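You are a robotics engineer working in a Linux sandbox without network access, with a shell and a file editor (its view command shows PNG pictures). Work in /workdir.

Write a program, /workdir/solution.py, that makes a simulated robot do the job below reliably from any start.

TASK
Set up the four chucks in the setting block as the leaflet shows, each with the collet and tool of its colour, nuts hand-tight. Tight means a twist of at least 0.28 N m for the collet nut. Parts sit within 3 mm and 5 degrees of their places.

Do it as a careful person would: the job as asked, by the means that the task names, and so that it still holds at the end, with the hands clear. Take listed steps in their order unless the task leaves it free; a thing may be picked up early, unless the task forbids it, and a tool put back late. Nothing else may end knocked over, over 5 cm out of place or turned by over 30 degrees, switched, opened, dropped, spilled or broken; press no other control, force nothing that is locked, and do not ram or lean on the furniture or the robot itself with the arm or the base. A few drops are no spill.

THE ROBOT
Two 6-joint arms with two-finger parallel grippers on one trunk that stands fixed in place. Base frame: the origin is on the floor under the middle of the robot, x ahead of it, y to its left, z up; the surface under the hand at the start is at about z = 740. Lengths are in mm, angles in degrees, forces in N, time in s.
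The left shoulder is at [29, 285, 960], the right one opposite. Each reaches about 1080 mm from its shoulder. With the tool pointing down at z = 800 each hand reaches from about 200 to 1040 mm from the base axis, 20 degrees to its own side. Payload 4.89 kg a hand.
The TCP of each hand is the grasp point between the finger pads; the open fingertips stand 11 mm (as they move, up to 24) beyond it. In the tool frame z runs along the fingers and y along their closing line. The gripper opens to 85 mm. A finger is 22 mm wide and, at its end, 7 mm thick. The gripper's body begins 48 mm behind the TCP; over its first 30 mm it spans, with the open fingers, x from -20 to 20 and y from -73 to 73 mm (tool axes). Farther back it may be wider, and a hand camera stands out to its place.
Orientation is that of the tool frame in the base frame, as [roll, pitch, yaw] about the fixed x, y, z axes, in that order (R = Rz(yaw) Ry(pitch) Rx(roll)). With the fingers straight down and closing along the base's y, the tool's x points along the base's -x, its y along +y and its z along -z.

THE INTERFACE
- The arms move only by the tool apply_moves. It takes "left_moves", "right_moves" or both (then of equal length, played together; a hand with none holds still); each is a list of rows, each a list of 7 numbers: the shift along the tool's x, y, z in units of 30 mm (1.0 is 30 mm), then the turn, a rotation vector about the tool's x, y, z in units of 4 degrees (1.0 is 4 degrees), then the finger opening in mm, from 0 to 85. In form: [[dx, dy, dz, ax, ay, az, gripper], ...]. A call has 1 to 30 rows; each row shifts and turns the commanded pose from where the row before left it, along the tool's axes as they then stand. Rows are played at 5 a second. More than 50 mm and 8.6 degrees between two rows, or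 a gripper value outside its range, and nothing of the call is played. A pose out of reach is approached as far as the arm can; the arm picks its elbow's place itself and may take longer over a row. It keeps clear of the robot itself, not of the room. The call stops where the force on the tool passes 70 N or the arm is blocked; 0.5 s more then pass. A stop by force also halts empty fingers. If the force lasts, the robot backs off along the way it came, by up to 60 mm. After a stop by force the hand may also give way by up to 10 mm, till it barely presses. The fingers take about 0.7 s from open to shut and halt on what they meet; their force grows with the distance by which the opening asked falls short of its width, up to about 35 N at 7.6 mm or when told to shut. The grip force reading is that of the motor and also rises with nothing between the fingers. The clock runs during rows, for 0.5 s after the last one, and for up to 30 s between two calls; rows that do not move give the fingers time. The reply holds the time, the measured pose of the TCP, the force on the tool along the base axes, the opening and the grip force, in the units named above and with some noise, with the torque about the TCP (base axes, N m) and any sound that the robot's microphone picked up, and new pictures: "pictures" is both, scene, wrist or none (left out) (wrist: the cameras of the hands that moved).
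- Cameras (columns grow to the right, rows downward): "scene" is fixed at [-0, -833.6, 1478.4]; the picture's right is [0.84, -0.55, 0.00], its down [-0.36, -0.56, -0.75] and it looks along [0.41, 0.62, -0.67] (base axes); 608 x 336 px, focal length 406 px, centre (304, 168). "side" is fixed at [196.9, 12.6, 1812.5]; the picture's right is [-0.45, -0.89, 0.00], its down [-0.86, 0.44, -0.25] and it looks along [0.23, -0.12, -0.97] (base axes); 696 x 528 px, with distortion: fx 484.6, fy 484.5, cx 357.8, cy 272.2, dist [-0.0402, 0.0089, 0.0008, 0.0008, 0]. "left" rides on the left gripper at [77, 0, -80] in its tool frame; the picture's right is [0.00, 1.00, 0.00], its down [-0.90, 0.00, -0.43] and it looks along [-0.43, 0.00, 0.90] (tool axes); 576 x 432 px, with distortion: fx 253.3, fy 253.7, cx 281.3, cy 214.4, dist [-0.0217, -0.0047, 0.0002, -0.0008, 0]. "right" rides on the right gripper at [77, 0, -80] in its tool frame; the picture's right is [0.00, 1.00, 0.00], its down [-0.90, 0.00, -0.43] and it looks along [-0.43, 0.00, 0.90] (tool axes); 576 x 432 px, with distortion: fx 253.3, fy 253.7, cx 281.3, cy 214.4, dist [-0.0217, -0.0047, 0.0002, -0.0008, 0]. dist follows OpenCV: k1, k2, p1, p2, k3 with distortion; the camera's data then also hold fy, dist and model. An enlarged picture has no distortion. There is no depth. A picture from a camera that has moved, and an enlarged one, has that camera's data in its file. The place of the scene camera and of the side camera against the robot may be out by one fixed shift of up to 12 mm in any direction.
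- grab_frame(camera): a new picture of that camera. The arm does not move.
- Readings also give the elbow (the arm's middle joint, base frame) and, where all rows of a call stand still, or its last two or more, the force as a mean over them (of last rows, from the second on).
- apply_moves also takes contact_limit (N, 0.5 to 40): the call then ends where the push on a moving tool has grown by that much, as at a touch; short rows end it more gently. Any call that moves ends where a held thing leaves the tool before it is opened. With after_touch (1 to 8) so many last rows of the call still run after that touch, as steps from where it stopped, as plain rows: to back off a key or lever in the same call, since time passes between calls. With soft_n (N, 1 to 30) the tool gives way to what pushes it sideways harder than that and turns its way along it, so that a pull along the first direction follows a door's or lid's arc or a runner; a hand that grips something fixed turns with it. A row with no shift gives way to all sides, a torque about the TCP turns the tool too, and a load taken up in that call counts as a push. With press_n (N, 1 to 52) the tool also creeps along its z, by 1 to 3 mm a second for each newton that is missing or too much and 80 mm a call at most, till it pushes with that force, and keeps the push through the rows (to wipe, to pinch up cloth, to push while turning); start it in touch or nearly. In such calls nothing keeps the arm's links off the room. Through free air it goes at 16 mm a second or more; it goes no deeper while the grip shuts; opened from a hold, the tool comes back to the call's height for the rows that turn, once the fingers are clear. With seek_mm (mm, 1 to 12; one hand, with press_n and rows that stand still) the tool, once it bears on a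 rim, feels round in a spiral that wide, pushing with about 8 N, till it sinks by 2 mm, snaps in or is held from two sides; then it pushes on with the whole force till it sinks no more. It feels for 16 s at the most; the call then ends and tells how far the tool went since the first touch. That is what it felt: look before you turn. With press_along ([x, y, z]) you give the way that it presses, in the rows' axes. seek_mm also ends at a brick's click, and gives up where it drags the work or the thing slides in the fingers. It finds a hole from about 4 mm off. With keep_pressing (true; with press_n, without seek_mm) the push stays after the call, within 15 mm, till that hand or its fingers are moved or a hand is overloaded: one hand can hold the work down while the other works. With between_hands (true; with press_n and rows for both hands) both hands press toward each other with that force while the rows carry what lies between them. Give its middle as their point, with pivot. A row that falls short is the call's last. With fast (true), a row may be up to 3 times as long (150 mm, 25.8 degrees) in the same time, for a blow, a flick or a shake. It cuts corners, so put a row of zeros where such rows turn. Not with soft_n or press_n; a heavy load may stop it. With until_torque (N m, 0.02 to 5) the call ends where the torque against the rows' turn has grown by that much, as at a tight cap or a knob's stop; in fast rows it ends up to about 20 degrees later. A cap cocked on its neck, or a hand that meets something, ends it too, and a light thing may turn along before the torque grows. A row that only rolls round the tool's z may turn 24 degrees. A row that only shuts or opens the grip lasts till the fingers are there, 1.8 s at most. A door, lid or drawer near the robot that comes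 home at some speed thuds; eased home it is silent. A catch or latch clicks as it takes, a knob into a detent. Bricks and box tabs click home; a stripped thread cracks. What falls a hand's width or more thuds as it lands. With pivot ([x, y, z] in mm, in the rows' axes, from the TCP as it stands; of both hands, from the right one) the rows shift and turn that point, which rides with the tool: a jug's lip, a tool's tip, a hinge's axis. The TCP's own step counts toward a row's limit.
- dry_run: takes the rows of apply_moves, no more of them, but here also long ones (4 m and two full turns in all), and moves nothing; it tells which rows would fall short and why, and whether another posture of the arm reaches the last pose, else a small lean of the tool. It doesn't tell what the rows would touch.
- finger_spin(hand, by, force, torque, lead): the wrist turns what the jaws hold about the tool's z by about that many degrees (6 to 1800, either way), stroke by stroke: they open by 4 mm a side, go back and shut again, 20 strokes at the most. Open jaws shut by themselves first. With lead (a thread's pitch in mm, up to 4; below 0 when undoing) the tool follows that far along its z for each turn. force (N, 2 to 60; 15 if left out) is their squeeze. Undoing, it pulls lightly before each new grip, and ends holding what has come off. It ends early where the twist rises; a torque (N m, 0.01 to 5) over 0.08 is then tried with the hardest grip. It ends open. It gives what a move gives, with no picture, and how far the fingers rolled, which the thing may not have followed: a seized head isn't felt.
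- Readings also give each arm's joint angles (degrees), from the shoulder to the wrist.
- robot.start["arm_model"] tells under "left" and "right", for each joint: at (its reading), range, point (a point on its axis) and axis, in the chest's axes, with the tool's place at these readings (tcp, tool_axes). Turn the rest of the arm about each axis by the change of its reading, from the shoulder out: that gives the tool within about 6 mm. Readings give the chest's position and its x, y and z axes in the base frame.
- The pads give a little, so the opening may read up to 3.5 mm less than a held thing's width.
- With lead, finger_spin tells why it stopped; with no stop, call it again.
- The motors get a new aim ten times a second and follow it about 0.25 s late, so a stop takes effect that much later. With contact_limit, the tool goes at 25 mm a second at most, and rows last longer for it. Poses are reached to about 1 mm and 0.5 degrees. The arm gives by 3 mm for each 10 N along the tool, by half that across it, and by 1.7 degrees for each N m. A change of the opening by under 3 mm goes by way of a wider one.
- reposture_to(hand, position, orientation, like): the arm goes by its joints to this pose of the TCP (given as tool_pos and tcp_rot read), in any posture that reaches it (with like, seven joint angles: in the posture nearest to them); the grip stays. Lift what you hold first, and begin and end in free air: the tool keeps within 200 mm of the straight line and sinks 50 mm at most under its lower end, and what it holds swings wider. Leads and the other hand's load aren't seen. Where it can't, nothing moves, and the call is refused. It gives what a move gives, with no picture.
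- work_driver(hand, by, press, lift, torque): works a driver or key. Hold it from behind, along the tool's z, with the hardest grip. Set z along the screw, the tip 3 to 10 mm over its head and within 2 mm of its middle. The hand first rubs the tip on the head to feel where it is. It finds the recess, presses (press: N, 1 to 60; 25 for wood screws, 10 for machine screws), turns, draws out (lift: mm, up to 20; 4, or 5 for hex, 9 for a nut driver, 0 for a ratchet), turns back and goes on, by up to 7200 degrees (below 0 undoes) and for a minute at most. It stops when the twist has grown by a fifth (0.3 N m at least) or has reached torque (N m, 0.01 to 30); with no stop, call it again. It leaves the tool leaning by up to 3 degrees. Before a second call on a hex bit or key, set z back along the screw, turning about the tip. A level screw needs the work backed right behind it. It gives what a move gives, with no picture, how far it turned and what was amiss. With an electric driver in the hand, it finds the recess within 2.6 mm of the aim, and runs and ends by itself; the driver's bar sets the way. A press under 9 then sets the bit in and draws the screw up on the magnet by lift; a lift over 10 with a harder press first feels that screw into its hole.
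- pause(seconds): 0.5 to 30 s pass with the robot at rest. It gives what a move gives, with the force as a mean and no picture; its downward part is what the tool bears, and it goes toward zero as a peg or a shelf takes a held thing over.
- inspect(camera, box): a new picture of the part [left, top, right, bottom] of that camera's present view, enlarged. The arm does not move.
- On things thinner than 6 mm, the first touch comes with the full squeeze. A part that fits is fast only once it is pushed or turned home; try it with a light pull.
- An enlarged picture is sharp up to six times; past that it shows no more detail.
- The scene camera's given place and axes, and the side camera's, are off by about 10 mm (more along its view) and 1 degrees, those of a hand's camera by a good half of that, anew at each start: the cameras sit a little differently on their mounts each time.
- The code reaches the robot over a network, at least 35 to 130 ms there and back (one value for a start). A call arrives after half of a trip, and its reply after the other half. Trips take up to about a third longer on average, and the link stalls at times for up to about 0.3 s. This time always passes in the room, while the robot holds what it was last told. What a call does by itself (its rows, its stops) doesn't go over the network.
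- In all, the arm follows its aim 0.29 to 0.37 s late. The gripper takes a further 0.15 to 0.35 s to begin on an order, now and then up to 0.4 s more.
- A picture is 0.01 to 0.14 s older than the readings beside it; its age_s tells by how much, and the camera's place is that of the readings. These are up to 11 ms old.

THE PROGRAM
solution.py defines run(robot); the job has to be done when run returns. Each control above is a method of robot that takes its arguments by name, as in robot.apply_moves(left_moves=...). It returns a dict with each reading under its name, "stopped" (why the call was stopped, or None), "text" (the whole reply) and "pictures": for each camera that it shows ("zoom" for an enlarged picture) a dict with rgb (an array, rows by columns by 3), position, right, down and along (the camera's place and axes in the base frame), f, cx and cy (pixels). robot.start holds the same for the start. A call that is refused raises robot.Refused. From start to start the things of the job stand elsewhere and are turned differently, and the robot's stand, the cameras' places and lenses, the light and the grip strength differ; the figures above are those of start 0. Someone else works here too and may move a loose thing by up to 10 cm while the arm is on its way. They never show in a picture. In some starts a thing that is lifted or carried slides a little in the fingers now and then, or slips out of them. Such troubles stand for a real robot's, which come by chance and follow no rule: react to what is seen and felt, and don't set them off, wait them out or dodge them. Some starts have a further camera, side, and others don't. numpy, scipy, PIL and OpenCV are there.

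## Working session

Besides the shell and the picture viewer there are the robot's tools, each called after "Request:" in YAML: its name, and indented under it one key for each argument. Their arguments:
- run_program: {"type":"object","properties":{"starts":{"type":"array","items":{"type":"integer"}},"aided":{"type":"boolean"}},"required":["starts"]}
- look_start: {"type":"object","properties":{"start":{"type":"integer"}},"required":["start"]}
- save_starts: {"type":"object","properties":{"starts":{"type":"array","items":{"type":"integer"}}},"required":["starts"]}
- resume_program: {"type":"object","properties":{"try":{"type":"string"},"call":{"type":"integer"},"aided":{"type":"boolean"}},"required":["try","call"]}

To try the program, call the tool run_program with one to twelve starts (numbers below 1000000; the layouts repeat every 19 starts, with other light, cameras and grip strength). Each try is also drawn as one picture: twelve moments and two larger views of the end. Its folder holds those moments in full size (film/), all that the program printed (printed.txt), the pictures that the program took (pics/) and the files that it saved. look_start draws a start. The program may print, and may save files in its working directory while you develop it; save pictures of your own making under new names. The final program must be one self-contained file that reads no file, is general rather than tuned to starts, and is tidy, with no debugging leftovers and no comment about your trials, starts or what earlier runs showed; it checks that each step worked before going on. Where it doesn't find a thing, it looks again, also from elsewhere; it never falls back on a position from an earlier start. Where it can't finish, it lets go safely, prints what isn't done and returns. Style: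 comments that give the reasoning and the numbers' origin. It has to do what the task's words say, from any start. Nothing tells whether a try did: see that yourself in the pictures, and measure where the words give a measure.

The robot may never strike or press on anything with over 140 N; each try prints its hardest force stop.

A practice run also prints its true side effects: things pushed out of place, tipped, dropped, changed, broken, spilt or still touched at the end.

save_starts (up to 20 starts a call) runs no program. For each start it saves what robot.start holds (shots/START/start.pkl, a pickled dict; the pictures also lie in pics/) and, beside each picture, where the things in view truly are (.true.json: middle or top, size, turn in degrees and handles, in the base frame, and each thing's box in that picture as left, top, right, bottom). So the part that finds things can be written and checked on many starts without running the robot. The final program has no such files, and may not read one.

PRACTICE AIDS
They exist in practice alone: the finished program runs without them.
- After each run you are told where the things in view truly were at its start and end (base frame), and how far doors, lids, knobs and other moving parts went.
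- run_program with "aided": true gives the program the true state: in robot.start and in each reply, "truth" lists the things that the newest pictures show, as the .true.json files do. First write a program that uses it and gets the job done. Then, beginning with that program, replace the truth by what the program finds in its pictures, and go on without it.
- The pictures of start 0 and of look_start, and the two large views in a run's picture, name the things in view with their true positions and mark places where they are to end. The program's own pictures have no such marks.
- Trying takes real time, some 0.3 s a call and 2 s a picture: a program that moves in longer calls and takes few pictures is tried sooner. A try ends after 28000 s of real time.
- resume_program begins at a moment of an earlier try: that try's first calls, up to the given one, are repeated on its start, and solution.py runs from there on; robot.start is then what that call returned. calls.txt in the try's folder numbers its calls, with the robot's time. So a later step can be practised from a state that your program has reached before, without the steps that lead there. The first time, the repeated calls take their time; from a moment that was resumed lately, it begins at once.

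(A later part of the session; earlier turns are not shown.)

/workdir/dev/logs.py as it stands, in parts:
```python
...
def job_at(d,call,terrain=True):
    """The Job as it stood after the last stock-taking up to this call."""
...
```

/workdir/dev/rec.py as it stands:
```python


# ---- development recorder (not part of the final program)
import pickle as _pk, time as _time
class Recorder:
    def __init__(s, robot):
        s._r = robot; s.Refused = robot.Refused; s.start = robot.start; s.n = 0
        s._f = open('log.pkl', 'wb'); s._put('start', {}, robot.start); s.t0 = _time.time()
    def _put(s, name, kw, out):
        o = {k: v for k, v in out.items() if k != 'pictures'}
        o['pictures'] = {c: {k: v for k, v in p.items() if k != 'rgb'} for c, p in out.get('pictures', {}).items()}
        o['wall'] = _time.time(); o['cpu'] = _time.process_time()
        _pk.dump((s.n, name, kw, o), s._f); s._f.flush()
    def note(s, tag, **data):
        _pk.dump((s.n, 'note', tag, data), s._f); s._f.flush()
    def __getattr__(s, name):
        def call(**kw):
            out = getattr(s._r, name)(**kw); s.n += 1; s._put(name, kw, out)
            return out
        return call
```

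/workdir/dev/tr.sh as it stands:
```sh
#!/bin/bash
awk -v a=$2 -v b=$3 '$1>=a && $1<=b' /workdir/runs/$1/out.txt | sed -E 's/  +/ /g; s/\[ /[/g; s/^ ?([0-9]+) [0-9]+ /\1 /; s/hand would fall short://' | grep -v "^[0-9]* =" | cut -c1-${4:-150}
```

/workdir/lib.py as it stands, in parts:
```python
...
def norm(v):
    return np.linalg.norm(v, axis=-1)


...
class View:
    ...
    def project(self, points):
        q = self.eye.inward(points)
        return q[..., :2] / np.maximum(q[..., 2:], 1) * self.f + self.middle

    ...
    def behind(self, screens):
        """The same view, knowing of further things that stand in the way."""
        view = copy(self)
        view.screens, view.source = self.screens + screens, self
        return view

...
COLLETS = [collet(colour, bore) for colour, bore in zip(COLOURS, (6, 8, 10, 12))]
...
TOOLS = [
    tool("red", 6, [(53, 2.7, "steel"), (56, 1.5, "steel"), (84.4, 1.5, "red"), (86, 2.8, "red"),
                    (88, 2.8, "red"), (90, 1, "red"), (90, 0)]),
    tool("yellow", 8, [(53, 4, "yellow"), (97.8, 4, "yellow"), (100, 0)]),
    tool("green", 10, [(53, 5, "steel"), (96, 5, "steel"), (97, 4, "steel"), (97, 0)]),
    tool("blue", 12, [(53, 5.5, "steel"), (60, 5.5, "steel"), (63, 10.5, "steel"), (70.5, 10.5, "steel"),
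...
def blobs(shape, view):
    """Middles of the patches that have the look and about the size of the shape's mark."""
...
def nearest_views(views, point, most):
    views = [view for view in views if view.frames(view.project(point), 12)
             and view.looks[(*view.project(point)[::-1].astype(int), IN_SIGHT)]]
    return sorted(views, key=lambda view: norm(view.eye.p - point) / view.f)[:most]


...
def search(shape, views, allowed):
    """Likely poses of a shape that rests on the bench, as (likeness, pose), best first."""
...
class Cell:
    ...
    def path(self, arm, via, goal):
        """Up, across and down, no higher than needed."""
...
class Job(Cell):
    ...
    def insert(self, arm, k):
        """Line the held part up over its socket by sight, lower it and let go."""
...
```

```bash
cd /workdir && dev/tr.sh 019_start251 1319 1365 200 | cut -c1-200 | grep -v " fit " | head -50; python3 - <<'E'
import sys;sys.path.insert(0,'dev')
from logs import *
from lib import *
ims=[]
for d,c,sh,m in (('019_start251',1470,COLLETS[3],[420,-260,750]),('019_start256',1139,TOOLS[2],[574,-202,748])):
    r,j=job_at(d,c,False); m=np.array(m,float); row=[]
    for v in nearest_views(j.sv,m,8):
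        u=v.project(m).astype(int); b=np.pad(v.bgr,((80,80),(80,80),(0,0)))[u[1]:u[1]+160,u[0]:u[0]+160]; row.append((255*(b/255)**.7).astype('u1')[::-1,::-1])
        print(d,v.n,(norm(blobs(sh,v.behind(j.fitted+[j.block]))-v.project(m))<15).sum(),end='; ')
    ims.append(np.hstack(row+[row[0]*0]*(8-len(row))))
    print([(round(s,2),p.p) for s,p in search(sh,[v.behind(j.fitted+[j.block]) for v in j.sv],j.on_bench)])
cv2.imwrite('v/p.png',np.vstack(ims))
E
```

```text
1319 orient blue collet [418.3 -260.1 749.2] (, , ) -> (0.68, [418.9 -259.7 773.1] l0@140 y0) 
1319 take_stock [32] -> None 9: <blue collet [418.9 -259.7 773.1] l0@152 y0> cpu23
1319 bring 3 blue collet
1319 examine <blue collet [418.9 -259.7 773.1] l0@152 y0>
1328 orient blue collet [419. -259.8 746.4] (, , ) -> (0.68, [418.8 -259.6 773.3] l0@142 y-180) 
1328 plans -> () cpu2
1328 make_room <blue collet [418.9 -259.6 773.3] l0@143 y0> [24]
1328 plans -> () cpu2
1328 plans -> [5] 
1329 objection right [406.5 -256.4 764.8] l55@165 y165 right  row 18 (row 18: the arm would meet the robot's body; short by 34.0 mm and 0.0 degrees; no clear posture reaches the last pose from here; i
1330 objection right [406.5 -256.4 764.8] l55@165 y165 right  row 18 (row 18: the arm would meet the robot's body; short by 34.0 mm and 0.0 degrees; no clear posture reaches the last pose from here; i
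1331 objection right [406.5 -256.4 764.8] l55@165 y165 right  row 18 (row 18: the arm would meet the robot's body; short by 34.0 mm and 0.0 degrees; no clear posture reaches the last pose from here; i
1332 objection right [406.5 -256.4 764.8] l55@165 y165 right  row 18 (row 18: the arm would meet the robot's body; short by 34.0 mm and 0.0 degrees; no clear posture reaches the last pose from here; i
1335 objection left [406.1 -259.7 764.8] l55@180 y-180 left  row 16, 17, 18, 20, 22 (row 16: the arm would meet the other arm; short by 17.0 mm and 5.0 degrees; no clear posture reaches the last pose 
1335 park right
1338 objection left [406.1 -259.7 764.8] l55@180 y-180 left  row 16, 17, 18, 20, 22 (row 16: the arm would meet the other arm; short by 16.0 mm and 5.0 degrees; no clear posture reaches the last pose 
1339 objection left [406.1 -259.7 764.8] l55@180 y-180 left  row 17, 18, 20, 21, 23 (row 17: the arm would meet the other arm; short by 28.0 mm and 8.0 degrees; no clear posture reaches the last pose 
1342 objection left [406.1 -259.7 764.8] l55@180 y-180 left  row 16, 17, 18, 20, 22 (row 16: the arm would meet the other arm; short by 17.0 mm and 5.0 degrees; no clear posture reaches the last pose 
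1342 park right
1345 objection left [406.1 -259.7 764.8] l55@180 y-180 left  row 16, 17, 18, 20, 22 (row 16: the arm would meet the other arm; short by 16.0 mm and 5.0 degrees; no clear posture reaches the last pose 
1346 objection left [406.1 -259.7 764.8] l55@180 y-180 left  row 17, 18, 20, 21, 23 (row 17: the arm would meet the other arm; short by 28.0 mm and 8.0 degrees; no clear posture reaches the last pose 
1349 objection left [406.5 -256.4 764.8] l55@165 y165 left  row 20, 24, 25 (row 20: the arm would meet the other arm; short by 6.0 mm and 3.0 degrees; no clear posture reaches the last pose from here;
1349 park right
1352 objection left [406.5 -256.4 764.8] l55@165 y165 left  row 20, 25 (row 20: the arm would meet the other arm; short by 3.0 mm and 1.0 degrees; no clear posture reaches the last pose from here; it 
1353 objection left [406.5 -256.4 764.8] l55@165 y165 left  row 19, 24 (row 19: the arm would meet the other arm; short by 4.0 mm and 1.0 degrees; no clear posture reaches the last pose from here; it 
1353 plans -> [6] 
1356 take <blue collet [419. -259.9 773.2] l0@143 y0> Plan(right [419. -263.5 768.2] l30@-91 y-90 o40)
1356 reach_down <blue collet [419. -259.9 773.2] l0@143 y0> Plan(right [419. -263.5 768.2] l30@-91 y-90 o40)
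1358 feel_to right 770.23 5 -> False [419.1 -263.3 770.1] l30@-91 y-90 
1359 feel_to right 768.23 4 1.50 -> False [419.4 -263.8 767.6] l30@-91 y-90 
1361 put_down right
1364 feel_to right 766.32 3 3 -> True [420.3 -260.7 773.4] l0@71 y-90 
1365 recover 3 blue collet
019_start251 1386 0; 019_start251 1387 0; 019_start251 1374 0; 019_start251 1375 0; 019_start251 1402 0; 019_start251 1379 0; 019_start251 1398 1; 019_start251 1391 0; []
019_start256 1059 0; 019_start256 1060 0; 019_start256 1075 0; 019_start256 1076 0; 019_start256 1109 0; 019_start256 1071 0; 019_start256 1110 0; 019_start256 1072 0; [(np.float64(0.37), array([637.57, -90.37, 741.74]))]
```

View /workdir/v/p.png

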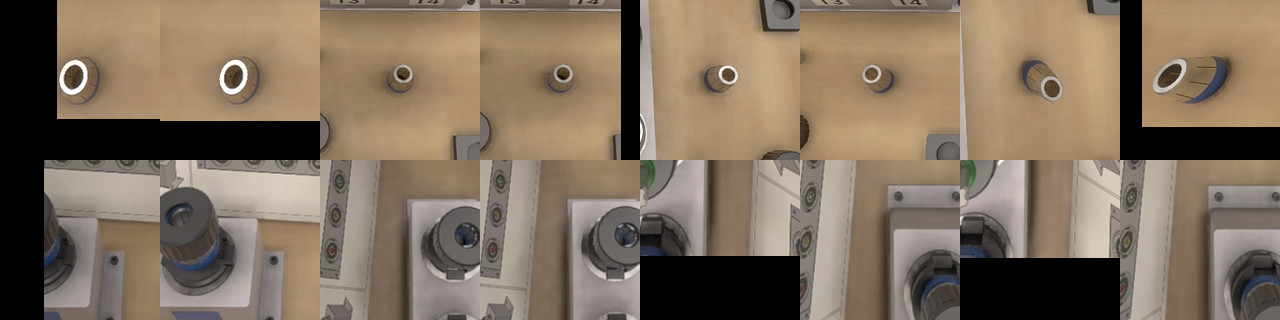

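```bash
cd /workdir && wc -l src/*.py && cat build.sh && cat src/10_base.py src/20_view.py src/25_colour.py
```

```text
   111 src/10_base.py
   157 src/20_view.py
    41 src/25_colour.py
   112 src/30_fit.py
   123 src/35_shapes.py
    96 src/40_block.py
   181 src/42_search.py
   125 src/44_terrain.py
   233 src/50_arm.py
   259 src/60_cell.py
   252 src/70_plan.py
   460 src/80_job.py
  2150 total
#!/bin/bash
# usage: build.sh [experiment.py]  -> lib.py (the program) and solution.py
cd /workdir; cat src/*.py > lib.py
if [ -n "$1" ]; then cat lib.py dev/rec.py "$@" > solution.py; else cp lib.py solution.py; fi
python3 -c "import ast;ast.parse(open('solution.py').read())"
from contextlib import suppress
from copy import copy
from functools import cache, cached_property
from itertools import chain, product
from operator import itemgetter

import cv2
import numpy as np
from scipy import ndimage
from scipy.optimize import least_squares
from scipy.spatial.transform import Rotation

TABLE = 740.0                       # height of the bench, from the task
X, Y, Z = np.eye(3)
DOWN = np.diag([-1.0, 1.0, -1.0])   # tool axes with the fingers straight down
COLOURS = ("red", "yellow", "green", "blue")    # T1 to T4 on the leaflet
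KINDS = ("chuck", "collet", "nut", "tool")      # in the leaflet's order


class Trouble(Exception):
    """A step did not work as meant; the caller looks again and retries."""


def cheapest(options):
    """Tuples that begin with a cost, in order and without the impossible ones."""
    return sorted((option for option in options if option[0] < np.inf), key=itemgetter(0))


def best_first(finds):
    """Tuples that begin with a score, in order."""
    return sorted(finds, key=itemgetter(0), reverse=True)


# ---------------------------------------------------------------- geometry

def norm(v):
    return np.linalg.norm(v, axis=-1)


def unit(v):
    v = np.asarray(v, float)
    return v / np.maximum(norm(v), 1e-9)[..., None]


def turn(vector):
    """Rotation matrix of a rotation vector given in degrees."""
    return Rotation.from_rotvec(vector, degrees=True).as_matrix()


def turn_vector(matrix):
    return Rotation.from_matrix(matrix).as_rotvec(degrees=True)


def angle(a, b):
    return float(np.degrees(np.arctan2(norm(np.cross(a, b)), np.dot(a, b))))


def swing(a, b):
    """The smallest rotation that takes direction a to direction b."""
    across = np.cross(a, b)
    return turn((unit(across) if norm(across) > 1e-9 else X) * angle(a, b))


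def heading(degrees):
    a = np.radians(degrees)
    return np.stack([np.cos(a), np.sin(a), 0 * a], axis=-1)


def bearing(v):
    return float(np.degrees(np.arctan2(v[1], v[0])))


def wrap(degrees, period=360.0):
    return (degrees + period / 2) % period - period / 2


def ramp(value, zero, one):
    """A soft threshold: 0 at `zero`, 1 at `one`."""
    return np.clip((value - zero) / (one - zero), 0, 1)


class Pose:
    """A frame: its origin p, and its axes as the columns of R."""

    def __init__(self, p=(0, 0, 0), R=np.eye(3)):
        self.p, self.R = np.array(p, float), np.array(R, float)

    def __matmul__(self, other):
        return Pose(self.p + self.R @ other.p, self.R @ other.R)

    @property
    def axis(self):
        return self.R[:, 2]

    def inverse(self):
        return Pose(-self.p @ self.R, self.R.T)

    def outward(self, points):
        return np.asarray(points, float) @ self.R.T + self.p

    def inward(self, points):
        return (np.asarray(points, float) - self.p) @ self.R

    def shifted(self, by):
        return Pose(self.p + by, self.R)

    def at_height(self, z):
        return Pose([self.p[0], self.p[1], z], self.R)

    def turned(self, matrix, about):
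        return Pose(about + matrix @ (self.p - about), matrix @ self.R)


# ---------------------------------------------------------------- the gripper's shape

def fingertip(opening):
    """How far the fingertips stand beyond the TCP.

    They swing on 57.5 mm links, which gives the stated 11 mm when open and 24 mm when shut.
    """
    return np.sqrt(57.5 ** 2 - (opening / 2 - 5.5) ** 2) - 33.0


def finger_boxes(opening):
    """The fingers as boxes (low corner, high corner) in the tool frame, measured by sight and touch."""
    y, tip = opening / 2, fingertip(opening)
    finger = [((-11, y, tip - 38), (11, y + 7.5, tip)),                         # pad
              ((-9, y + 7.5, tip - 42), (9, y + 14, tip - 5)),                  # its back
              ((-20, y, -60), (20, y + 17, tip - 39)),                          # inner link
              ((-14, y + 17, tip - 50), (14, y + 33, tip - 42)),                # outer link, in three steps
              ((-14, y + 17, tip - 66), (14, 45 + 0.66 * y, tip - 50)),
              ((-14, y + 17, -85), (14, 55 + 0.44 * y, tip - 66))]
    mirrored = [((a[0], -b[1], a[2]), (b[0], -a[1], b[2])) for a, b in finger]
    return np.array(finger + mirrored + [((-20, -68, -100), (20, 68, -55))], float)


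@cache
def hand_boxes(opening):
    body = [((-42, -48, -230), (42, 48, -62)),
            ((-54, -28, -150), (-42, 28, -82)),
            ((40, -26, -130), (108, 26, -62))]                                  # the camera and its bracket
    return np.vstack([finger_boxes(opening), body])


@cache
def hand_points(opening):
    """Points on the hand's surface, denser on the fingers."""
    points = []
    for low, high in hand_boxes(opening):
        counts = np.ceil((high - low) / (7.5 if high[2] > 0 else 16)).astype(int)
        grid = np.indices(counts + 1).reshape(3, -1).T / counts
        points.append(low + (high - low) * grid[(grid % 1 == 0).any(axis=1)])
    return np.vstack(points)


class Boxes:
    """A solid made of boxes that share one frame."""

    def __init__(self, pose, boxes):
        self.pose, self.boxes = pose, np.array(boxes, float)

    def gap(self, points):
        p = self.pose.inward(points)[..., None, :]
        return norm(np.maximum(np.maximum(self.boxes[:, 0] - p, p - self.boxes[:, 1]), 0)).min(axis=-1)

    def hides(self, eye, points):
        eye = self.pose.inward(eye)
        sight = (self.pose.inward(points) - eye)[:, None] + 1e-9
        a, b = (self.boxes[:, 0] - eye) / sight, (self.boxes[:, 1] - eye) / sight
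        enter, leave = np.minimum(a, b).max(axis=2), np.maximum(a, b).min(axis=2)
        return ((enter < leave) & (enter < 1) & (leave > 0)).any(axis=1)


# ---------------------------------------------------------------- pictures

MOUNT = Pose([77, 0, -80], turn(Y * -25.4) @ turn(Z * 90))      # a hand camera, as stated


class View:
    """A hand camera's picture, free of distortion, with the pose it was taken from."""

    def __init__(self, picture, arm):
        self.arm, self.opening, self.screens, self.source = arm, arm.opening, [], None
        self.f, self.middle = picture["f"], np.array([picture["cx"], picture["cy"]])
        rgb = np.ascontiguousarray(picture["rgb"], np.uint8)
        if "dist" in picture:
            ideal = np.array([[self.f, 0, self.middle[0]], [0, self.f, self.middle[1]], [0, 0, 1]])
            lens = ideal.copy()
            lens[1, 1] = picture["fy"]
            rgb = cv2.undistort(rgb, lens, np.array(picture["dist"], float), None, ideal)
        self.size = np.array(rgb.shape[1::-1])
        self.rgb = cv2.GaussianBlur(rgb, (0, 0), 0.7)
        # The picture's axes are finer than the tool's angles. Its place can be 1 mm off the
        # tool's reading, and it is that reading which the arm is steered by.
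        axes = np.array([picture[k] for k in ("right", "down", "along")], float).T
        self.reading = Pose(arm.read("tool_pos"), Rotation.from_matrix(axes).as_matrix() @ MOUNT.R.T)

    @property
    def hand(self):
        return self.reading.shifted(self.arm.bias)

    @property
    def eye(self):
        return self.hand @ self.arm.mount

    @cached_property
    def looks(self):
        return self.source.looks if self.source else materials(self)

    def shows(self, material):
        return self.looks[..., material] & self.looks[..., IN_SIGHT]

    def project(self, points):
        q = self.eye.inward(points)
        return q[..., :2] / np.maximum(q[..., 2:], 1) * self.f + self.middle

    def on_level(self, pixels, z):
        """Where the rays through these pixels meet the height z."""
        eye = self.eye
        flat = (np.asarray(pixels, float) - self.middle) / self.f
        ray = flat @ eye.R[:, :2].T + eye.axis
        return eye.p + ray * (z - eye.p[2]) / np.minimum(ray[..., 2:], -1e-3)

    def frames(self, pixels, margin=3):
        return ((pixels > margin) & (pixels < self.size - 1 - margin)).all(axis=-1)

    def sees(self, points):
        """Whether the points are in the picture, behind neither the fingers nor a screen."""
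        seen = self.frames(self.project(points))
        for screen in [Boxes(self.hand, finger_boxes(self.opening) + [[-0.8], [0.8]])] + self.screens:
            seen &= ~screen.hides(self.eye.p, points)
        return seen

    def behind(self, screens):
        """The same view, knowing of further things that stand in the way."""
        view = copy(self)
        view.screens, view.source = self.screens + screens, self
        return view

    def open_mask(self, margin=3.0):
        """1 where the picture shows the room and 0 where it shows the hand."""
        mask = np.pad(np.ones(self.size[::-1] - 4, np.float32), 2)
        corners = np.indices((2, 2, 2)).reshape(3, -1).T
        for low, high in finger_boxes(self.opening):
            box = np.where(corners, high + margin, low - margin)
            fill_hull(mask, self.project(self.hand.outward(box)), 0)
        return mask


def tones(rgb):
    """In logarithms, exposure and colour cast only add constants; the 10 tames dark grain."""
    return np.log(rgb + np.float32(10))


def fill_hull(image, pixels, value):
    hull = cv2.convexHull(np.round(np.clip(pixels, -4000, 4000) * 8).astype(np.int32))
    cv2.fillConvexPoly(image, hull, value, shift=3)


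def sample(image, pixels, border=cv2.BORDER_REPLICATE):
    """The image's values on a two-dimensional array of pixel positions."""
    return np.float32(cv2.remap(image, np.float32(pixels), None, cv2.INTER_LINEAR, borderMode=border))


def level_grid(low, high, step, z):
    x, y = np.meshgrid(np.arange(low[0], high[0], step), np.arange(low[1], high[1], step),
                       indexing="ij")
    return np.dstack([x, y, np.full(x.shape, z, float)])


# ---------------------------------------------------------------- telling materials apart

MATERIALS = COLOURS + ("dark", "steel")
DARK, STEEL, WOOD, IN_SIGHT = 4, 5, 6, 7


def hues(tone):
    return tone[..., ::2] - tone[..., 1:2]


def wood_hue(views, points):
    """The commonest hue at these points of the bench: the wood, as this camera shows it."""
    found = np.vstack([hues(tones(sample(view.rgb, view.project(points)[None])[0]))[view.sees(points)]
                       for view in views])
    hue = np.median(found, axis=0)
    for _ in range(5):
        hue = np.average(found, axis=0, weights=np.exp(-(norm(found - hue) / 0.12) ** 2))
    return hue


def materials(view):
    """How much each pixel looks like each material, from 0 to 255, and last whether it shows the room.

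    Against the wood, grey lies at hue (-0.19, 0.32) and the four paints beyond the limits below.
    Steel mirrors its surroundings, so it may well look like wood.
    """
    tone = tones(view.rgb)
    u, v = np.moveaxis(hues(tone) - view.arm.wood.astype(np.float32), 2, 0)
    woody = (np.hypot(u, v) < 0.08) & (view.rgb[..., 0] > 50)
    shade = float(np.median(tone[woody, 0]) if woody.mean() > 0.03 else np.log(150)) - tone[..., 0]
    red = ramp(u, 0.15, 0.4) * ramp(abs(v - 0.12), 0.45, 0.3)
    yellow = ramp(v, -0.22, -0.45) * ramp(abs(u), 0.3, 0.15)
    green = ramp(-u - 0.6 * v, 0.12, 0.35) * ramp(u, -0.15, -0.3) * ramp(v, 0.4, 0.25)
    blue = ramp(v - u / 2, 0.46, 0.6) * ramp(u, -0.1, -0.2)
    bare = 1 - np.maximum.reduce([red, yellow, green, blue])
    wood = ramp(abs(v + 0.07), 0.3, 0.2) * ramp(u, 0.25, 0.15) * ramp(shade, 0.8, 0.5) * bare
    dark = ramp(shade + np.clip(v, 0, 0.3), 0.25, 0.5) * (1 - wood) * bare
    steel = bare - wood / 2
    return np.dstack([np.uint8(255 * layer) for layer in (red, yellow, green, blue, dark, steel, wood, view.open_mask())])
```

```bash
cd /workdir && cat src/30_fit.py src/35_shapes.py src/40_block.py
```

```text
# ---------------------------------------------------------------- fitting shapes to edges

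# How each material stands out from wood and steel, as weights of the tones R, G and B.
CONTRAST = np.array([(1, -0.6, -0.4), (0.45, 0.45, -0.9), (-0.9, 1, -0.1), (-0.8, 0, 0.8),
                     (-0.6, -0.3, -0.1), (0, 0, 0)])


class Outline:
    """Edge points of a model: where each is, how it runs, which way is out and what lies inside."""

    def __init__(self, table=np.zeros((0, 10))):
        self.table = table

    points = property(lambda self: self.table[:, 0:3])
    tangents = property(lambda self: self.table[:, 3:6])
    outward = property(lambda self: self.table[:, 6:9])
    materials = property(lambda self: self.table[:, 9].astype(int))

    def add(self, points, tangents, outward, material):
        rows = np.empty((len(points), 10))
        rows[:, 0:3], rows[:, 3:6], rows[:, 6:9], rows[:, 9] = points, tangents, outward, material
        self.table = np.vstack([self.table, rows])

    def add_line(self, a, b, outward, material, gap):
        a, b = np.array(a, float), np.array(b, float)
        n = max(1, round(norm(b - a) / gap))
        self.add(a + np.outer((np.arange(n) + 0.5) / n, b - a), unit(b - a), unit(outward), material)

    def only(self, chosen):
        return Outline(self.table[chosen])

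    def thinned(self, most):
        return self.only(slice(None, None, 1 + len(self.table) // most))

    def drawn(self, view, pose):
        """Its pixels, the directions along and out of it there, and the pixels to a mm."""
        world = pose.outward([self.points, self.points + self.tangents / 10, self.points + self.outward / 10])
        pixels, ahead, out = view.project(world)
        along = unit(ahead - pixels)
        across = along[:, ::-1] * (1, -1)
        across *= np.where(((out - pixels) * across).sum(axis=1) < 0, -1, 1)[:, None]
        return pixels, along, across, view.f / max(view.eye.inward(world[0].mean(axis=0))[2], 1)


def find_edges(view, pose, outline, reach):
    """For each outline point, the best edge within `reach` mm across it.

    Returns the visible points, the edges' pixels, their normals, weights from 0 to 1, the pixels
    to a mm and whether a contrast was expected there.
    """
    outline = outline.only(view.sees(pose.outward(outline.points)))
    points, contrast = outline.points, CONTRAST[outline.materials]
    if len(points) < 5:
        return None
    pixels, along, across, scale = outline.drawn(view, pose)
    span = max(reach * scale, 2.0)
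    s = np.arange(-np.ceil(span) - 2.5, np.ceil(span) + 2.6, 0.5)
    line = pixels[:, None] + s[:, None] * across[:, None]
    rgb = sum(sample(view.rgb, line + k * along[:, None]) for k in (-1.5, 0, 1.5)) / 3
    # The steepest change gives the place; the change of tone tells whether it is the right edge.
    slope, s = norm(rgb[:, 5:-3] - rgb[:, 3:-5]), s[4:-4]
    fall = np.einsum("nsc,nc->ns", tones(rgb[:, :-8]) - tones(rgb[:, 8:]), contrast)
    marked = contrast.any(axis=1)
    merit = slope * np.where(marked[:, None], ramp(fall, 0.04, 0.3), 0.5)
    peak = (slope[:, 1:-1] >= slope[:, :-2]) & (slope[:, 1:-1] > slope[:, 2:])
    merit = merit[:, 1:-1] * peak
    best = (merit * np.exp(-0.5 * (s[1:-1] / span) ** 2)).argmax(axis=1)
    n = np.arange(len(best))
    a, b, c = (slope[n, best + k] for k in range(3))
    offset = s[best + 1] + np.clip(0.25 * (a - c) / np.minimum(a - 2 * b + c, -1e-6), -0.25, 0.25)
    weight = ramp(merit[n, best], 2.0, 10.0)        # grey levels a pixel; grain stays under 2
    return points, pixels + offset[:, None] * across, across, weight, scale, marked


def fit_edges(outline_from, place, spread, views, reaches, x=None):
    """Move a model until its outline lies on the pictures' edges.

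    `place` turns the unknowns into the model's pose and `spread` says how far each may stray.
    Returns the pose and the share of the marked outline that found its edge.
    """
    spread = np.array(spread, float)
    x = 0 * spread if x is None else x.copy()
    for reach in reaches:
        pose = place(x)
        found = [(view, find_edges(view, pose, outline_from(pose.inward(view.eye.p)), reach))
                 for view in views]
        found = [(view, *edges) for view, edges in found if edges]
        if not found:
            return pose, 0.0
        weight = np.concatenate([f[4] for f in found])
        marked = np.concatenate([f[6] for f in found])
        # An edge is good to a third of the search width, and to half a pixel at best.
        slack = np.concatenate([np.full(len(f[1]), max(reach * f[5] / 3, 0.5)) for f in found])

        def misses(x):
            pose = place(x)
            return np.concatenate([((view.project(pose.outward(points)) - pixels) * across).sum(axis=1)
                                   for view, points, pixels, across, *_ in found]) / slack

        miss = misses(x)
        slopes = np.array([(misses(x + 0.01 * e) - miss) / 0.01 for e in np.eye(len(x))]).T
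        change = 0 * x
        for _ in range(6):
            # Neighbouring points err together, so about five of them count as one.
            w = weight / (1 + (miss + slopes @ change) ** 2) / 5
            change = -np.linalg.solve(slopes.T @ (slopes * w[:, None]) + np.diag(spread ** -2),
                                      slopes.T @ (w * miss) + x / spread ** 2)
        x += change
    on_edge = (abs(miss + slopes @ change) < 2) & (weight > 0.1)
    return place(x), float(on_edge[marked].sum() / max(marked.sum(), 20))


# ---------------------------------------------------------------- the parts' shapes

class Shape:
    """A turned part. Its frame has the origin at the foot and z along the axis, as it is fitted.

    The profile lists corners (height, radius, material of the stretch that follows).
    """

    def __init__(self, kind, colour, profile, seat, hold, lying):
        self.kind, self.colour = kind, colour
        self.name = f"{colour} {kind}" if colour else kind
        self.z, self.r = np.array([corner[:2] for corner in profile], float).T
        self.materials = np.array([MATERIALS.index(corner[2]) for corner in profile[:-1]])
        self.length, self.radius = self.z.max(), self.r.max()
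        self.seat = seat        # the foot's height above the block's top when in place
        self.hold = hold        # the stretch of the axis where the pads may grip
        self.lying = lying      # tilts in which it comes to rest on its side
        self.width = 2 * self.radius_at(np.linspace(*hold, 9)).max()
        self.mark = self.materials.min()        # what it is spotted by: its colour, or being dark
        marked = np.flatnonzero(self.materials[:-1] == self.mark)[0]
        self.mark_height = (self.z[marked] + self.z[marked + 2]) / 2 if colour else self.length / 2
        run = np.stack([np.diff(self.z), np.diff(self.r)], axis=1)
        self.run = unit(run)
        counts = np.where(abs(run[:, 0]) > 1.5, np.ceil(norm(run) / 2), 0).astype(int)
        self.stretch = np.repeat(np.arange(len(run)), counts)
        self.share = np.concatenate([(np.arange(n) + 0.5) / n for n in counts])
        counts = np.clip(self.r[1:-1] * 3, 8, 48).astype(int)
        self.corner = np.repeat(np.arange(1, len(run)), counts)
        self.spoke = heading(np.concatenate([np.arange(n) * 360 / n for n in counts]))

    def radius_at(self, z):
        return np.interp(z, self.z + 1e-6 * np.arange(len(self.z)), self.r, left=0, right=0)

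    def outline(self, eye):
        """The silhouette and the borders between materials, as seen from `eye` (part frame)."""
        dz, dr = self.run.T
        # Flanks: the two lines on each cone along which the sight grazes it.
        k = self.stretch
        graze = (self.r[k] + dr[k] / dz[k] * (eye[2] - self.z[k])) / max(norm(eye[:2]), 1e-6)
        k, share, graze = (a[abs(graze) < 1] for a in (k, self.share, graze))
        spoke = heading(bearing(eye) + np.degrees(np.r_[np.arccos(graze), -np.arccos(graze)]))
        k, share = np.tile(k, 2), np.tile(share, 2)
        z, r = ((a[k] + share * (a[k + 1] - a[k]))[:, None] for a in (self.z, self.r))
        outline = Outline()
        outline.add(r * spoke + z * Z, dr[k, None] * spoke + dz[k, None] * Z, spoke, self.materials[k])

        # Rims: where one of two stretches faces away, or where the material changes.
        k, spoke = self.corner, self.spoke
        points = self.r[k, None] * spoke + self.z[k, None] * Z
        out, up = spoke @ eye - self.r[k], eye[2] - self.z[k]
        below, above = (dz[j] * out - dr[j] * up > 0 for j in (k - 1, k))
        convex = dr[k - 1] * dz[k] > dz[k - 1] * dr[k]
        lower, upper = self.materials[k - 1], self.materials[k]
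        inside = np.where(below & (~above | (lower < upper)), k - 1, k)
        away = (dr[inside, None] * spoke + dz[inside, None] * Z) * np.where(inside < k, 1, -1)[:, None]
        shown = ((below != above) & convex) | (below & above & (lower != upper))
        outline.add(points[shown], np.cross(Z, spoke[shown]), away[shown], self.materials[inside[shown]])
        return outline.only(~self.hides(eye, outline.points))

    def hides(self, eye, points):
        """Test each sight line at the height of every corner and where it comes nearest the axis."""
        sight = eye - points + 1e-9
        nearest = -(points * sight)[:, :2].sum(axis=1) / norm(sight[:, :2]) ** 2
        t = np.c_[(self.z - points[:, 2:]) / sight[:, 2:], nearest]
        cut = points[:, None] + t[..., None] * sight[:, None]
        solid = np.c_[np.tile(self.r, (len(t), 1)), self.radius_at(cut[:, -1, 2])]
        return ((t > 1e-4) & (t < 1) & (norm(cut[..., :2]) < solid - 0.1)).any(axis=1)

    @cached_property
    def surface(self):
        z = np.linspace(0.1, self.length - 0.1, int(self.length / 4))[:, None, None]
        return (z * Z + self.radius_at(z) * heading(np.arange(0, 360, 30))).reshape(-1, 3)

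    def placed(self, mark, axis):
        return Pose(mark - axis * self.mark_height, swing(Z, axis))

    def resting(self, xy, tilt, azimuth=0.0):
        """Its pose with the mark over xy and its lowest point on the bench."""
        R = turn(Z * azimuth) @ turn(Y * tilt)
        return Pose(np.r_[xy[:2] - R[:2, 2] * self.mark_height, TABLE - self.lowest(R[2, 2])], R)

    def lowest(self, rise):
        """Height of its lowest point over the foot's middle, given the axis' upward part."""
        return (self.z * rise - self.r * np.sqrt(max(1 - rise ** 2, 0))).min()


# The profiles were measured in enlarged pictures; they agree with a BT30 chuck for ER25 collets.

def chuck(colour):
    profile = [(0, 0, "dark"), (0, 4, "dark"), (1.2, 5.5, "dark"), (4.5, 5.5, "dark"), (6.5, 3.3, "dark"),
               (12.2, 3.3, "dark"), (12.2, 8.2, "dark"), (16.8, 8.2, "steel"), (66, 15.9, "dark"),
               (66, 23, "dark"), (70.5, 23, "dark"), (72.5, 19.5, "dark"), (74.5, 19.5, "dark"),
               (77, 23, "dark"), (81.6, 23, "dark"), (82, 16.85, colour), (91, 16.85, colour),
               (91, 15.85, "steel"), (112.8, 15.85, "steel"), (114, 15, "steel"), (114, 0)]
    return Shape("chuck", colour, profile, seat=-66, hold=(93, 113), lying=(76, 90, 102))


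def collet(colour, bore):
    profile = [(0, 0, "steel"), (0, 8.9, "steel"), (19.5, 11.95, colour), (27.7, 13.05, colour),
               (34, 10.7, colour), (34, bore / 2 + 1.2, "steel"), (34, 0)]
    return Shape("collet", colour, profile, seat=25, hold=(23, 31), lying=(82,))


def tool(colour, shank, working_end, hold=(42, 52), lying=(86, 94)):
    r = shank / 2
    profile = [(0, 0, "steel"), (0, r, "steel"), (41, r, colour), (41, r + 3, colour),
               (52.6, r + 3, colour)] + working_end
    return Shape("tool", colour, profile, seat=25, hold=hold, lying=lying)


CHUCKS = [chuck(colour) for colour in COLOURS]
COLLETS = [collet(colour, bore) for colour, bore in zip(COLOURS, (6, 8, 10, 12))]
NUT = Shape("nut", None, [(0, 0, "dark"), (0, 19.8, "dark"), (1.3, 20.9, "dark"), (23, 20.9, "dark"),
                          (25, 19.3, "dark"), (25, 0)], seat=44, hold=(3, 23), lying=(90,))
TOOLS = [
    tool("red", 6, [(53, 2.7, "steel"), (56, 1.5, "steel"), (84.4, 1.5, "red"), (86, 2.8, "red"),
                    (88, 2.8, "red"), (90, 1, "red"), (90, 0)]),
    tool("yellow", 8, [(53, 4, "yellow"), (97.8, 4, "yellow"), (100, 0)]),
    tool("green", 10, [(53, 5, "steel"), (96, 5, "steel"), (97, 4, "steel"), (97, 0)]),
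    tool("blue", 12, [(53, 5.5, "steel"), (60, 5.5, "steel"), (63, 10.5, "steel"), (70.5, 10.5, "steel"),
                      (80, 0)], hold=(62, 71), lying=(86,))]


# ---------------------------------------------------------------- the setting block

class Block(Boxes):
    """The setting block. Its frame lies mid-way on the socket rings' top, y toward socket T1."""

    TOP = TABLE + 72.0
    PITCH = 78.0
    KEY = 5.5

    def __init__(self, pose):
        body, foot_plate = ((-34, -156, -72), (34, 156, -3.3)), ((-38, -176, -72), (38, 176, -68))
        super().__init__(pose, (body, foot_plate))

    def socket(self, k):
        return self.pose.outward([0, (1.5 - k) * self.PITCH, 0])

    @classmethod
    def spot(cls, view, around=None):
        """Match the block's top (dark holes and keys on a light face) in one view."""
        step = 2.0
        if around is None:
            grid, yaws = level_grid((150, -800), (1150, 800), step, cls.TOP), np.arange(-42, 43, 2)
        else:
            grid = level_grid(around.p - 200, around.p + 200, step, cls.TOP)
            yaws = [bearing(around.R[:, 0])]
        pixels = view.project(grid)
        valid = sample(view.open_mask(), pixels, cv2.BORDER_CONSTANT)
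        # The blue channel sets the light grey block off against both holes and wood.
        shade = tones(sample(view.rgb, pixels)[..., 2])
        shade = (shade - cv2.blur(shade * valid, (41, 41)) / (cv2.blur(valid, (41, 41)) + 1e-3)) * valid
        best = (-1, None)
        for yaw in yaws:
            R = turn(Z * yaw)
            x, y, _ = np.moveaxis(level_grid((-170, -170), (171, 171), step, 0) @ R, 2, 0)
            face = ((abs(x) < 32) & (abs(y) < 150)).astype(np.float32)
            y = wrap(y - cls.PITCH / 2, cls.PITCH)
            light = (np.hypot(x, y) > 17) & ((abs(x) > 7) | (abs(y) > 26))
            pattern = ((light - light[face > 0].mean()) * face).astype(np.float32)
            # The added grain keeps plain surfaces from matching by chance.
            energy = cv2.matchTemplate(shade ** 2 + 0.01, face, cv2.TM_CCORR)
            match = cv2.matchTemplate(shade, pattern, cv2.TM_CCORR) / np.sqrt(energy * (pattern ** 2).sum())
            i, j = np.unravel_index(match.argmax(), match.shape)
            if match[i, j] > best[0]:
                best = (match[i, j], Pose(grid[i + 85, j + 85], R))
        return best

    @classmethod
    def outline(cls, eye):
        """The block's crisp edges as seen from `eye` (block frame): long edges and key tops."""
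        outline = Outline()
        for x in (-34.1, 34.1):
            outline.add_line([x, -140, -3.2], [x, 140, -3.2], X * x, STEEL, gap=5)
        for y in (np.arange(4) - 1.5) * cls.PITCH:
            for key in (Y * (y - 22), Y * (y + 22)):
                for out, half, wide in ((X, 7.25, 4), (-X, 7.25, 4), (Y, 4, 7.25), (-Y, 4, 7.25)):
                    middle, along = key + out * half, np.cross(out, Z) * (wide - 1.5)
                    # Where a key's side faces the camera, its outline is its foot, not its top.
                    middle[2] = 0 if (eye - middle) @ out > 0 else cls.KEY
                    outline.add_line(middle - along, middle + along, out, DARK, gap=1.2)
            # Only the near side of a socket's mouth is crisp; the far side shades off into the bore.
            rim = heading(np.r_[-48:49:6, 132:229:6])
            rim = rim[rim @ unit(eye - Y * y) > -0.15]
            outline.add(Y * y + 16.9 * rim, np.cross(rim, Z), rim, DARK)
        return outline


def calibrate(block, views):
    """Fit the block's pose, each camera's seat and the second arm's offset to views of the block."""
    arms = list(dict.fromkeys(view.arm for view in views))
    rough = block.pose
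    # What the task says of the cameras' seats (6 mm, 0.6 degrees) bounds the fit.
    spread = np.r_[50, 50, 1, 10, np.tile([6, 6, 6, 0.8, 0.8, 0.8, 1, 1, 1], len(arms))]

    def place(x):
        block.pose = Pose(rough.p + x[:3], turn(Z * x[3]) @ rough.R)
        for arm, own in zip(arms, x[4:].reshape(-1, 9)):
            arm.mount, arm.bias = MOUNT @ Pose(own[:3], turn(own[3:6])), own[6:].copy()
        return block.pose

    # The cameras start up to 10 mm out, too far for edges, so whole matches come first.
    place(0 * spread)
    marks = []
    for view in views:
        seen = Block.spot(view, rough)[1]
        middle = seen.inward(view.on_level(view.size / 2, Block.TOP))
        marks.append((view, middle, view.size / 2))

    def misses(x):
        pose = place(x)
        return np.concatenate([(view.on_level(pixel, pose.p[2]) - pose.outward(mark))[:2]
                               for view, mark, pixel in marks] + [x / spread, x[3:4]])

    x = least_squares(misses, 0 * spread, loss="soft_l1").x
    return fit_edges(Block.outline, place, spread, views, (3, 2.5, 2, 1.5, 1, 1, 0.7, 0.7), x)[1]
```

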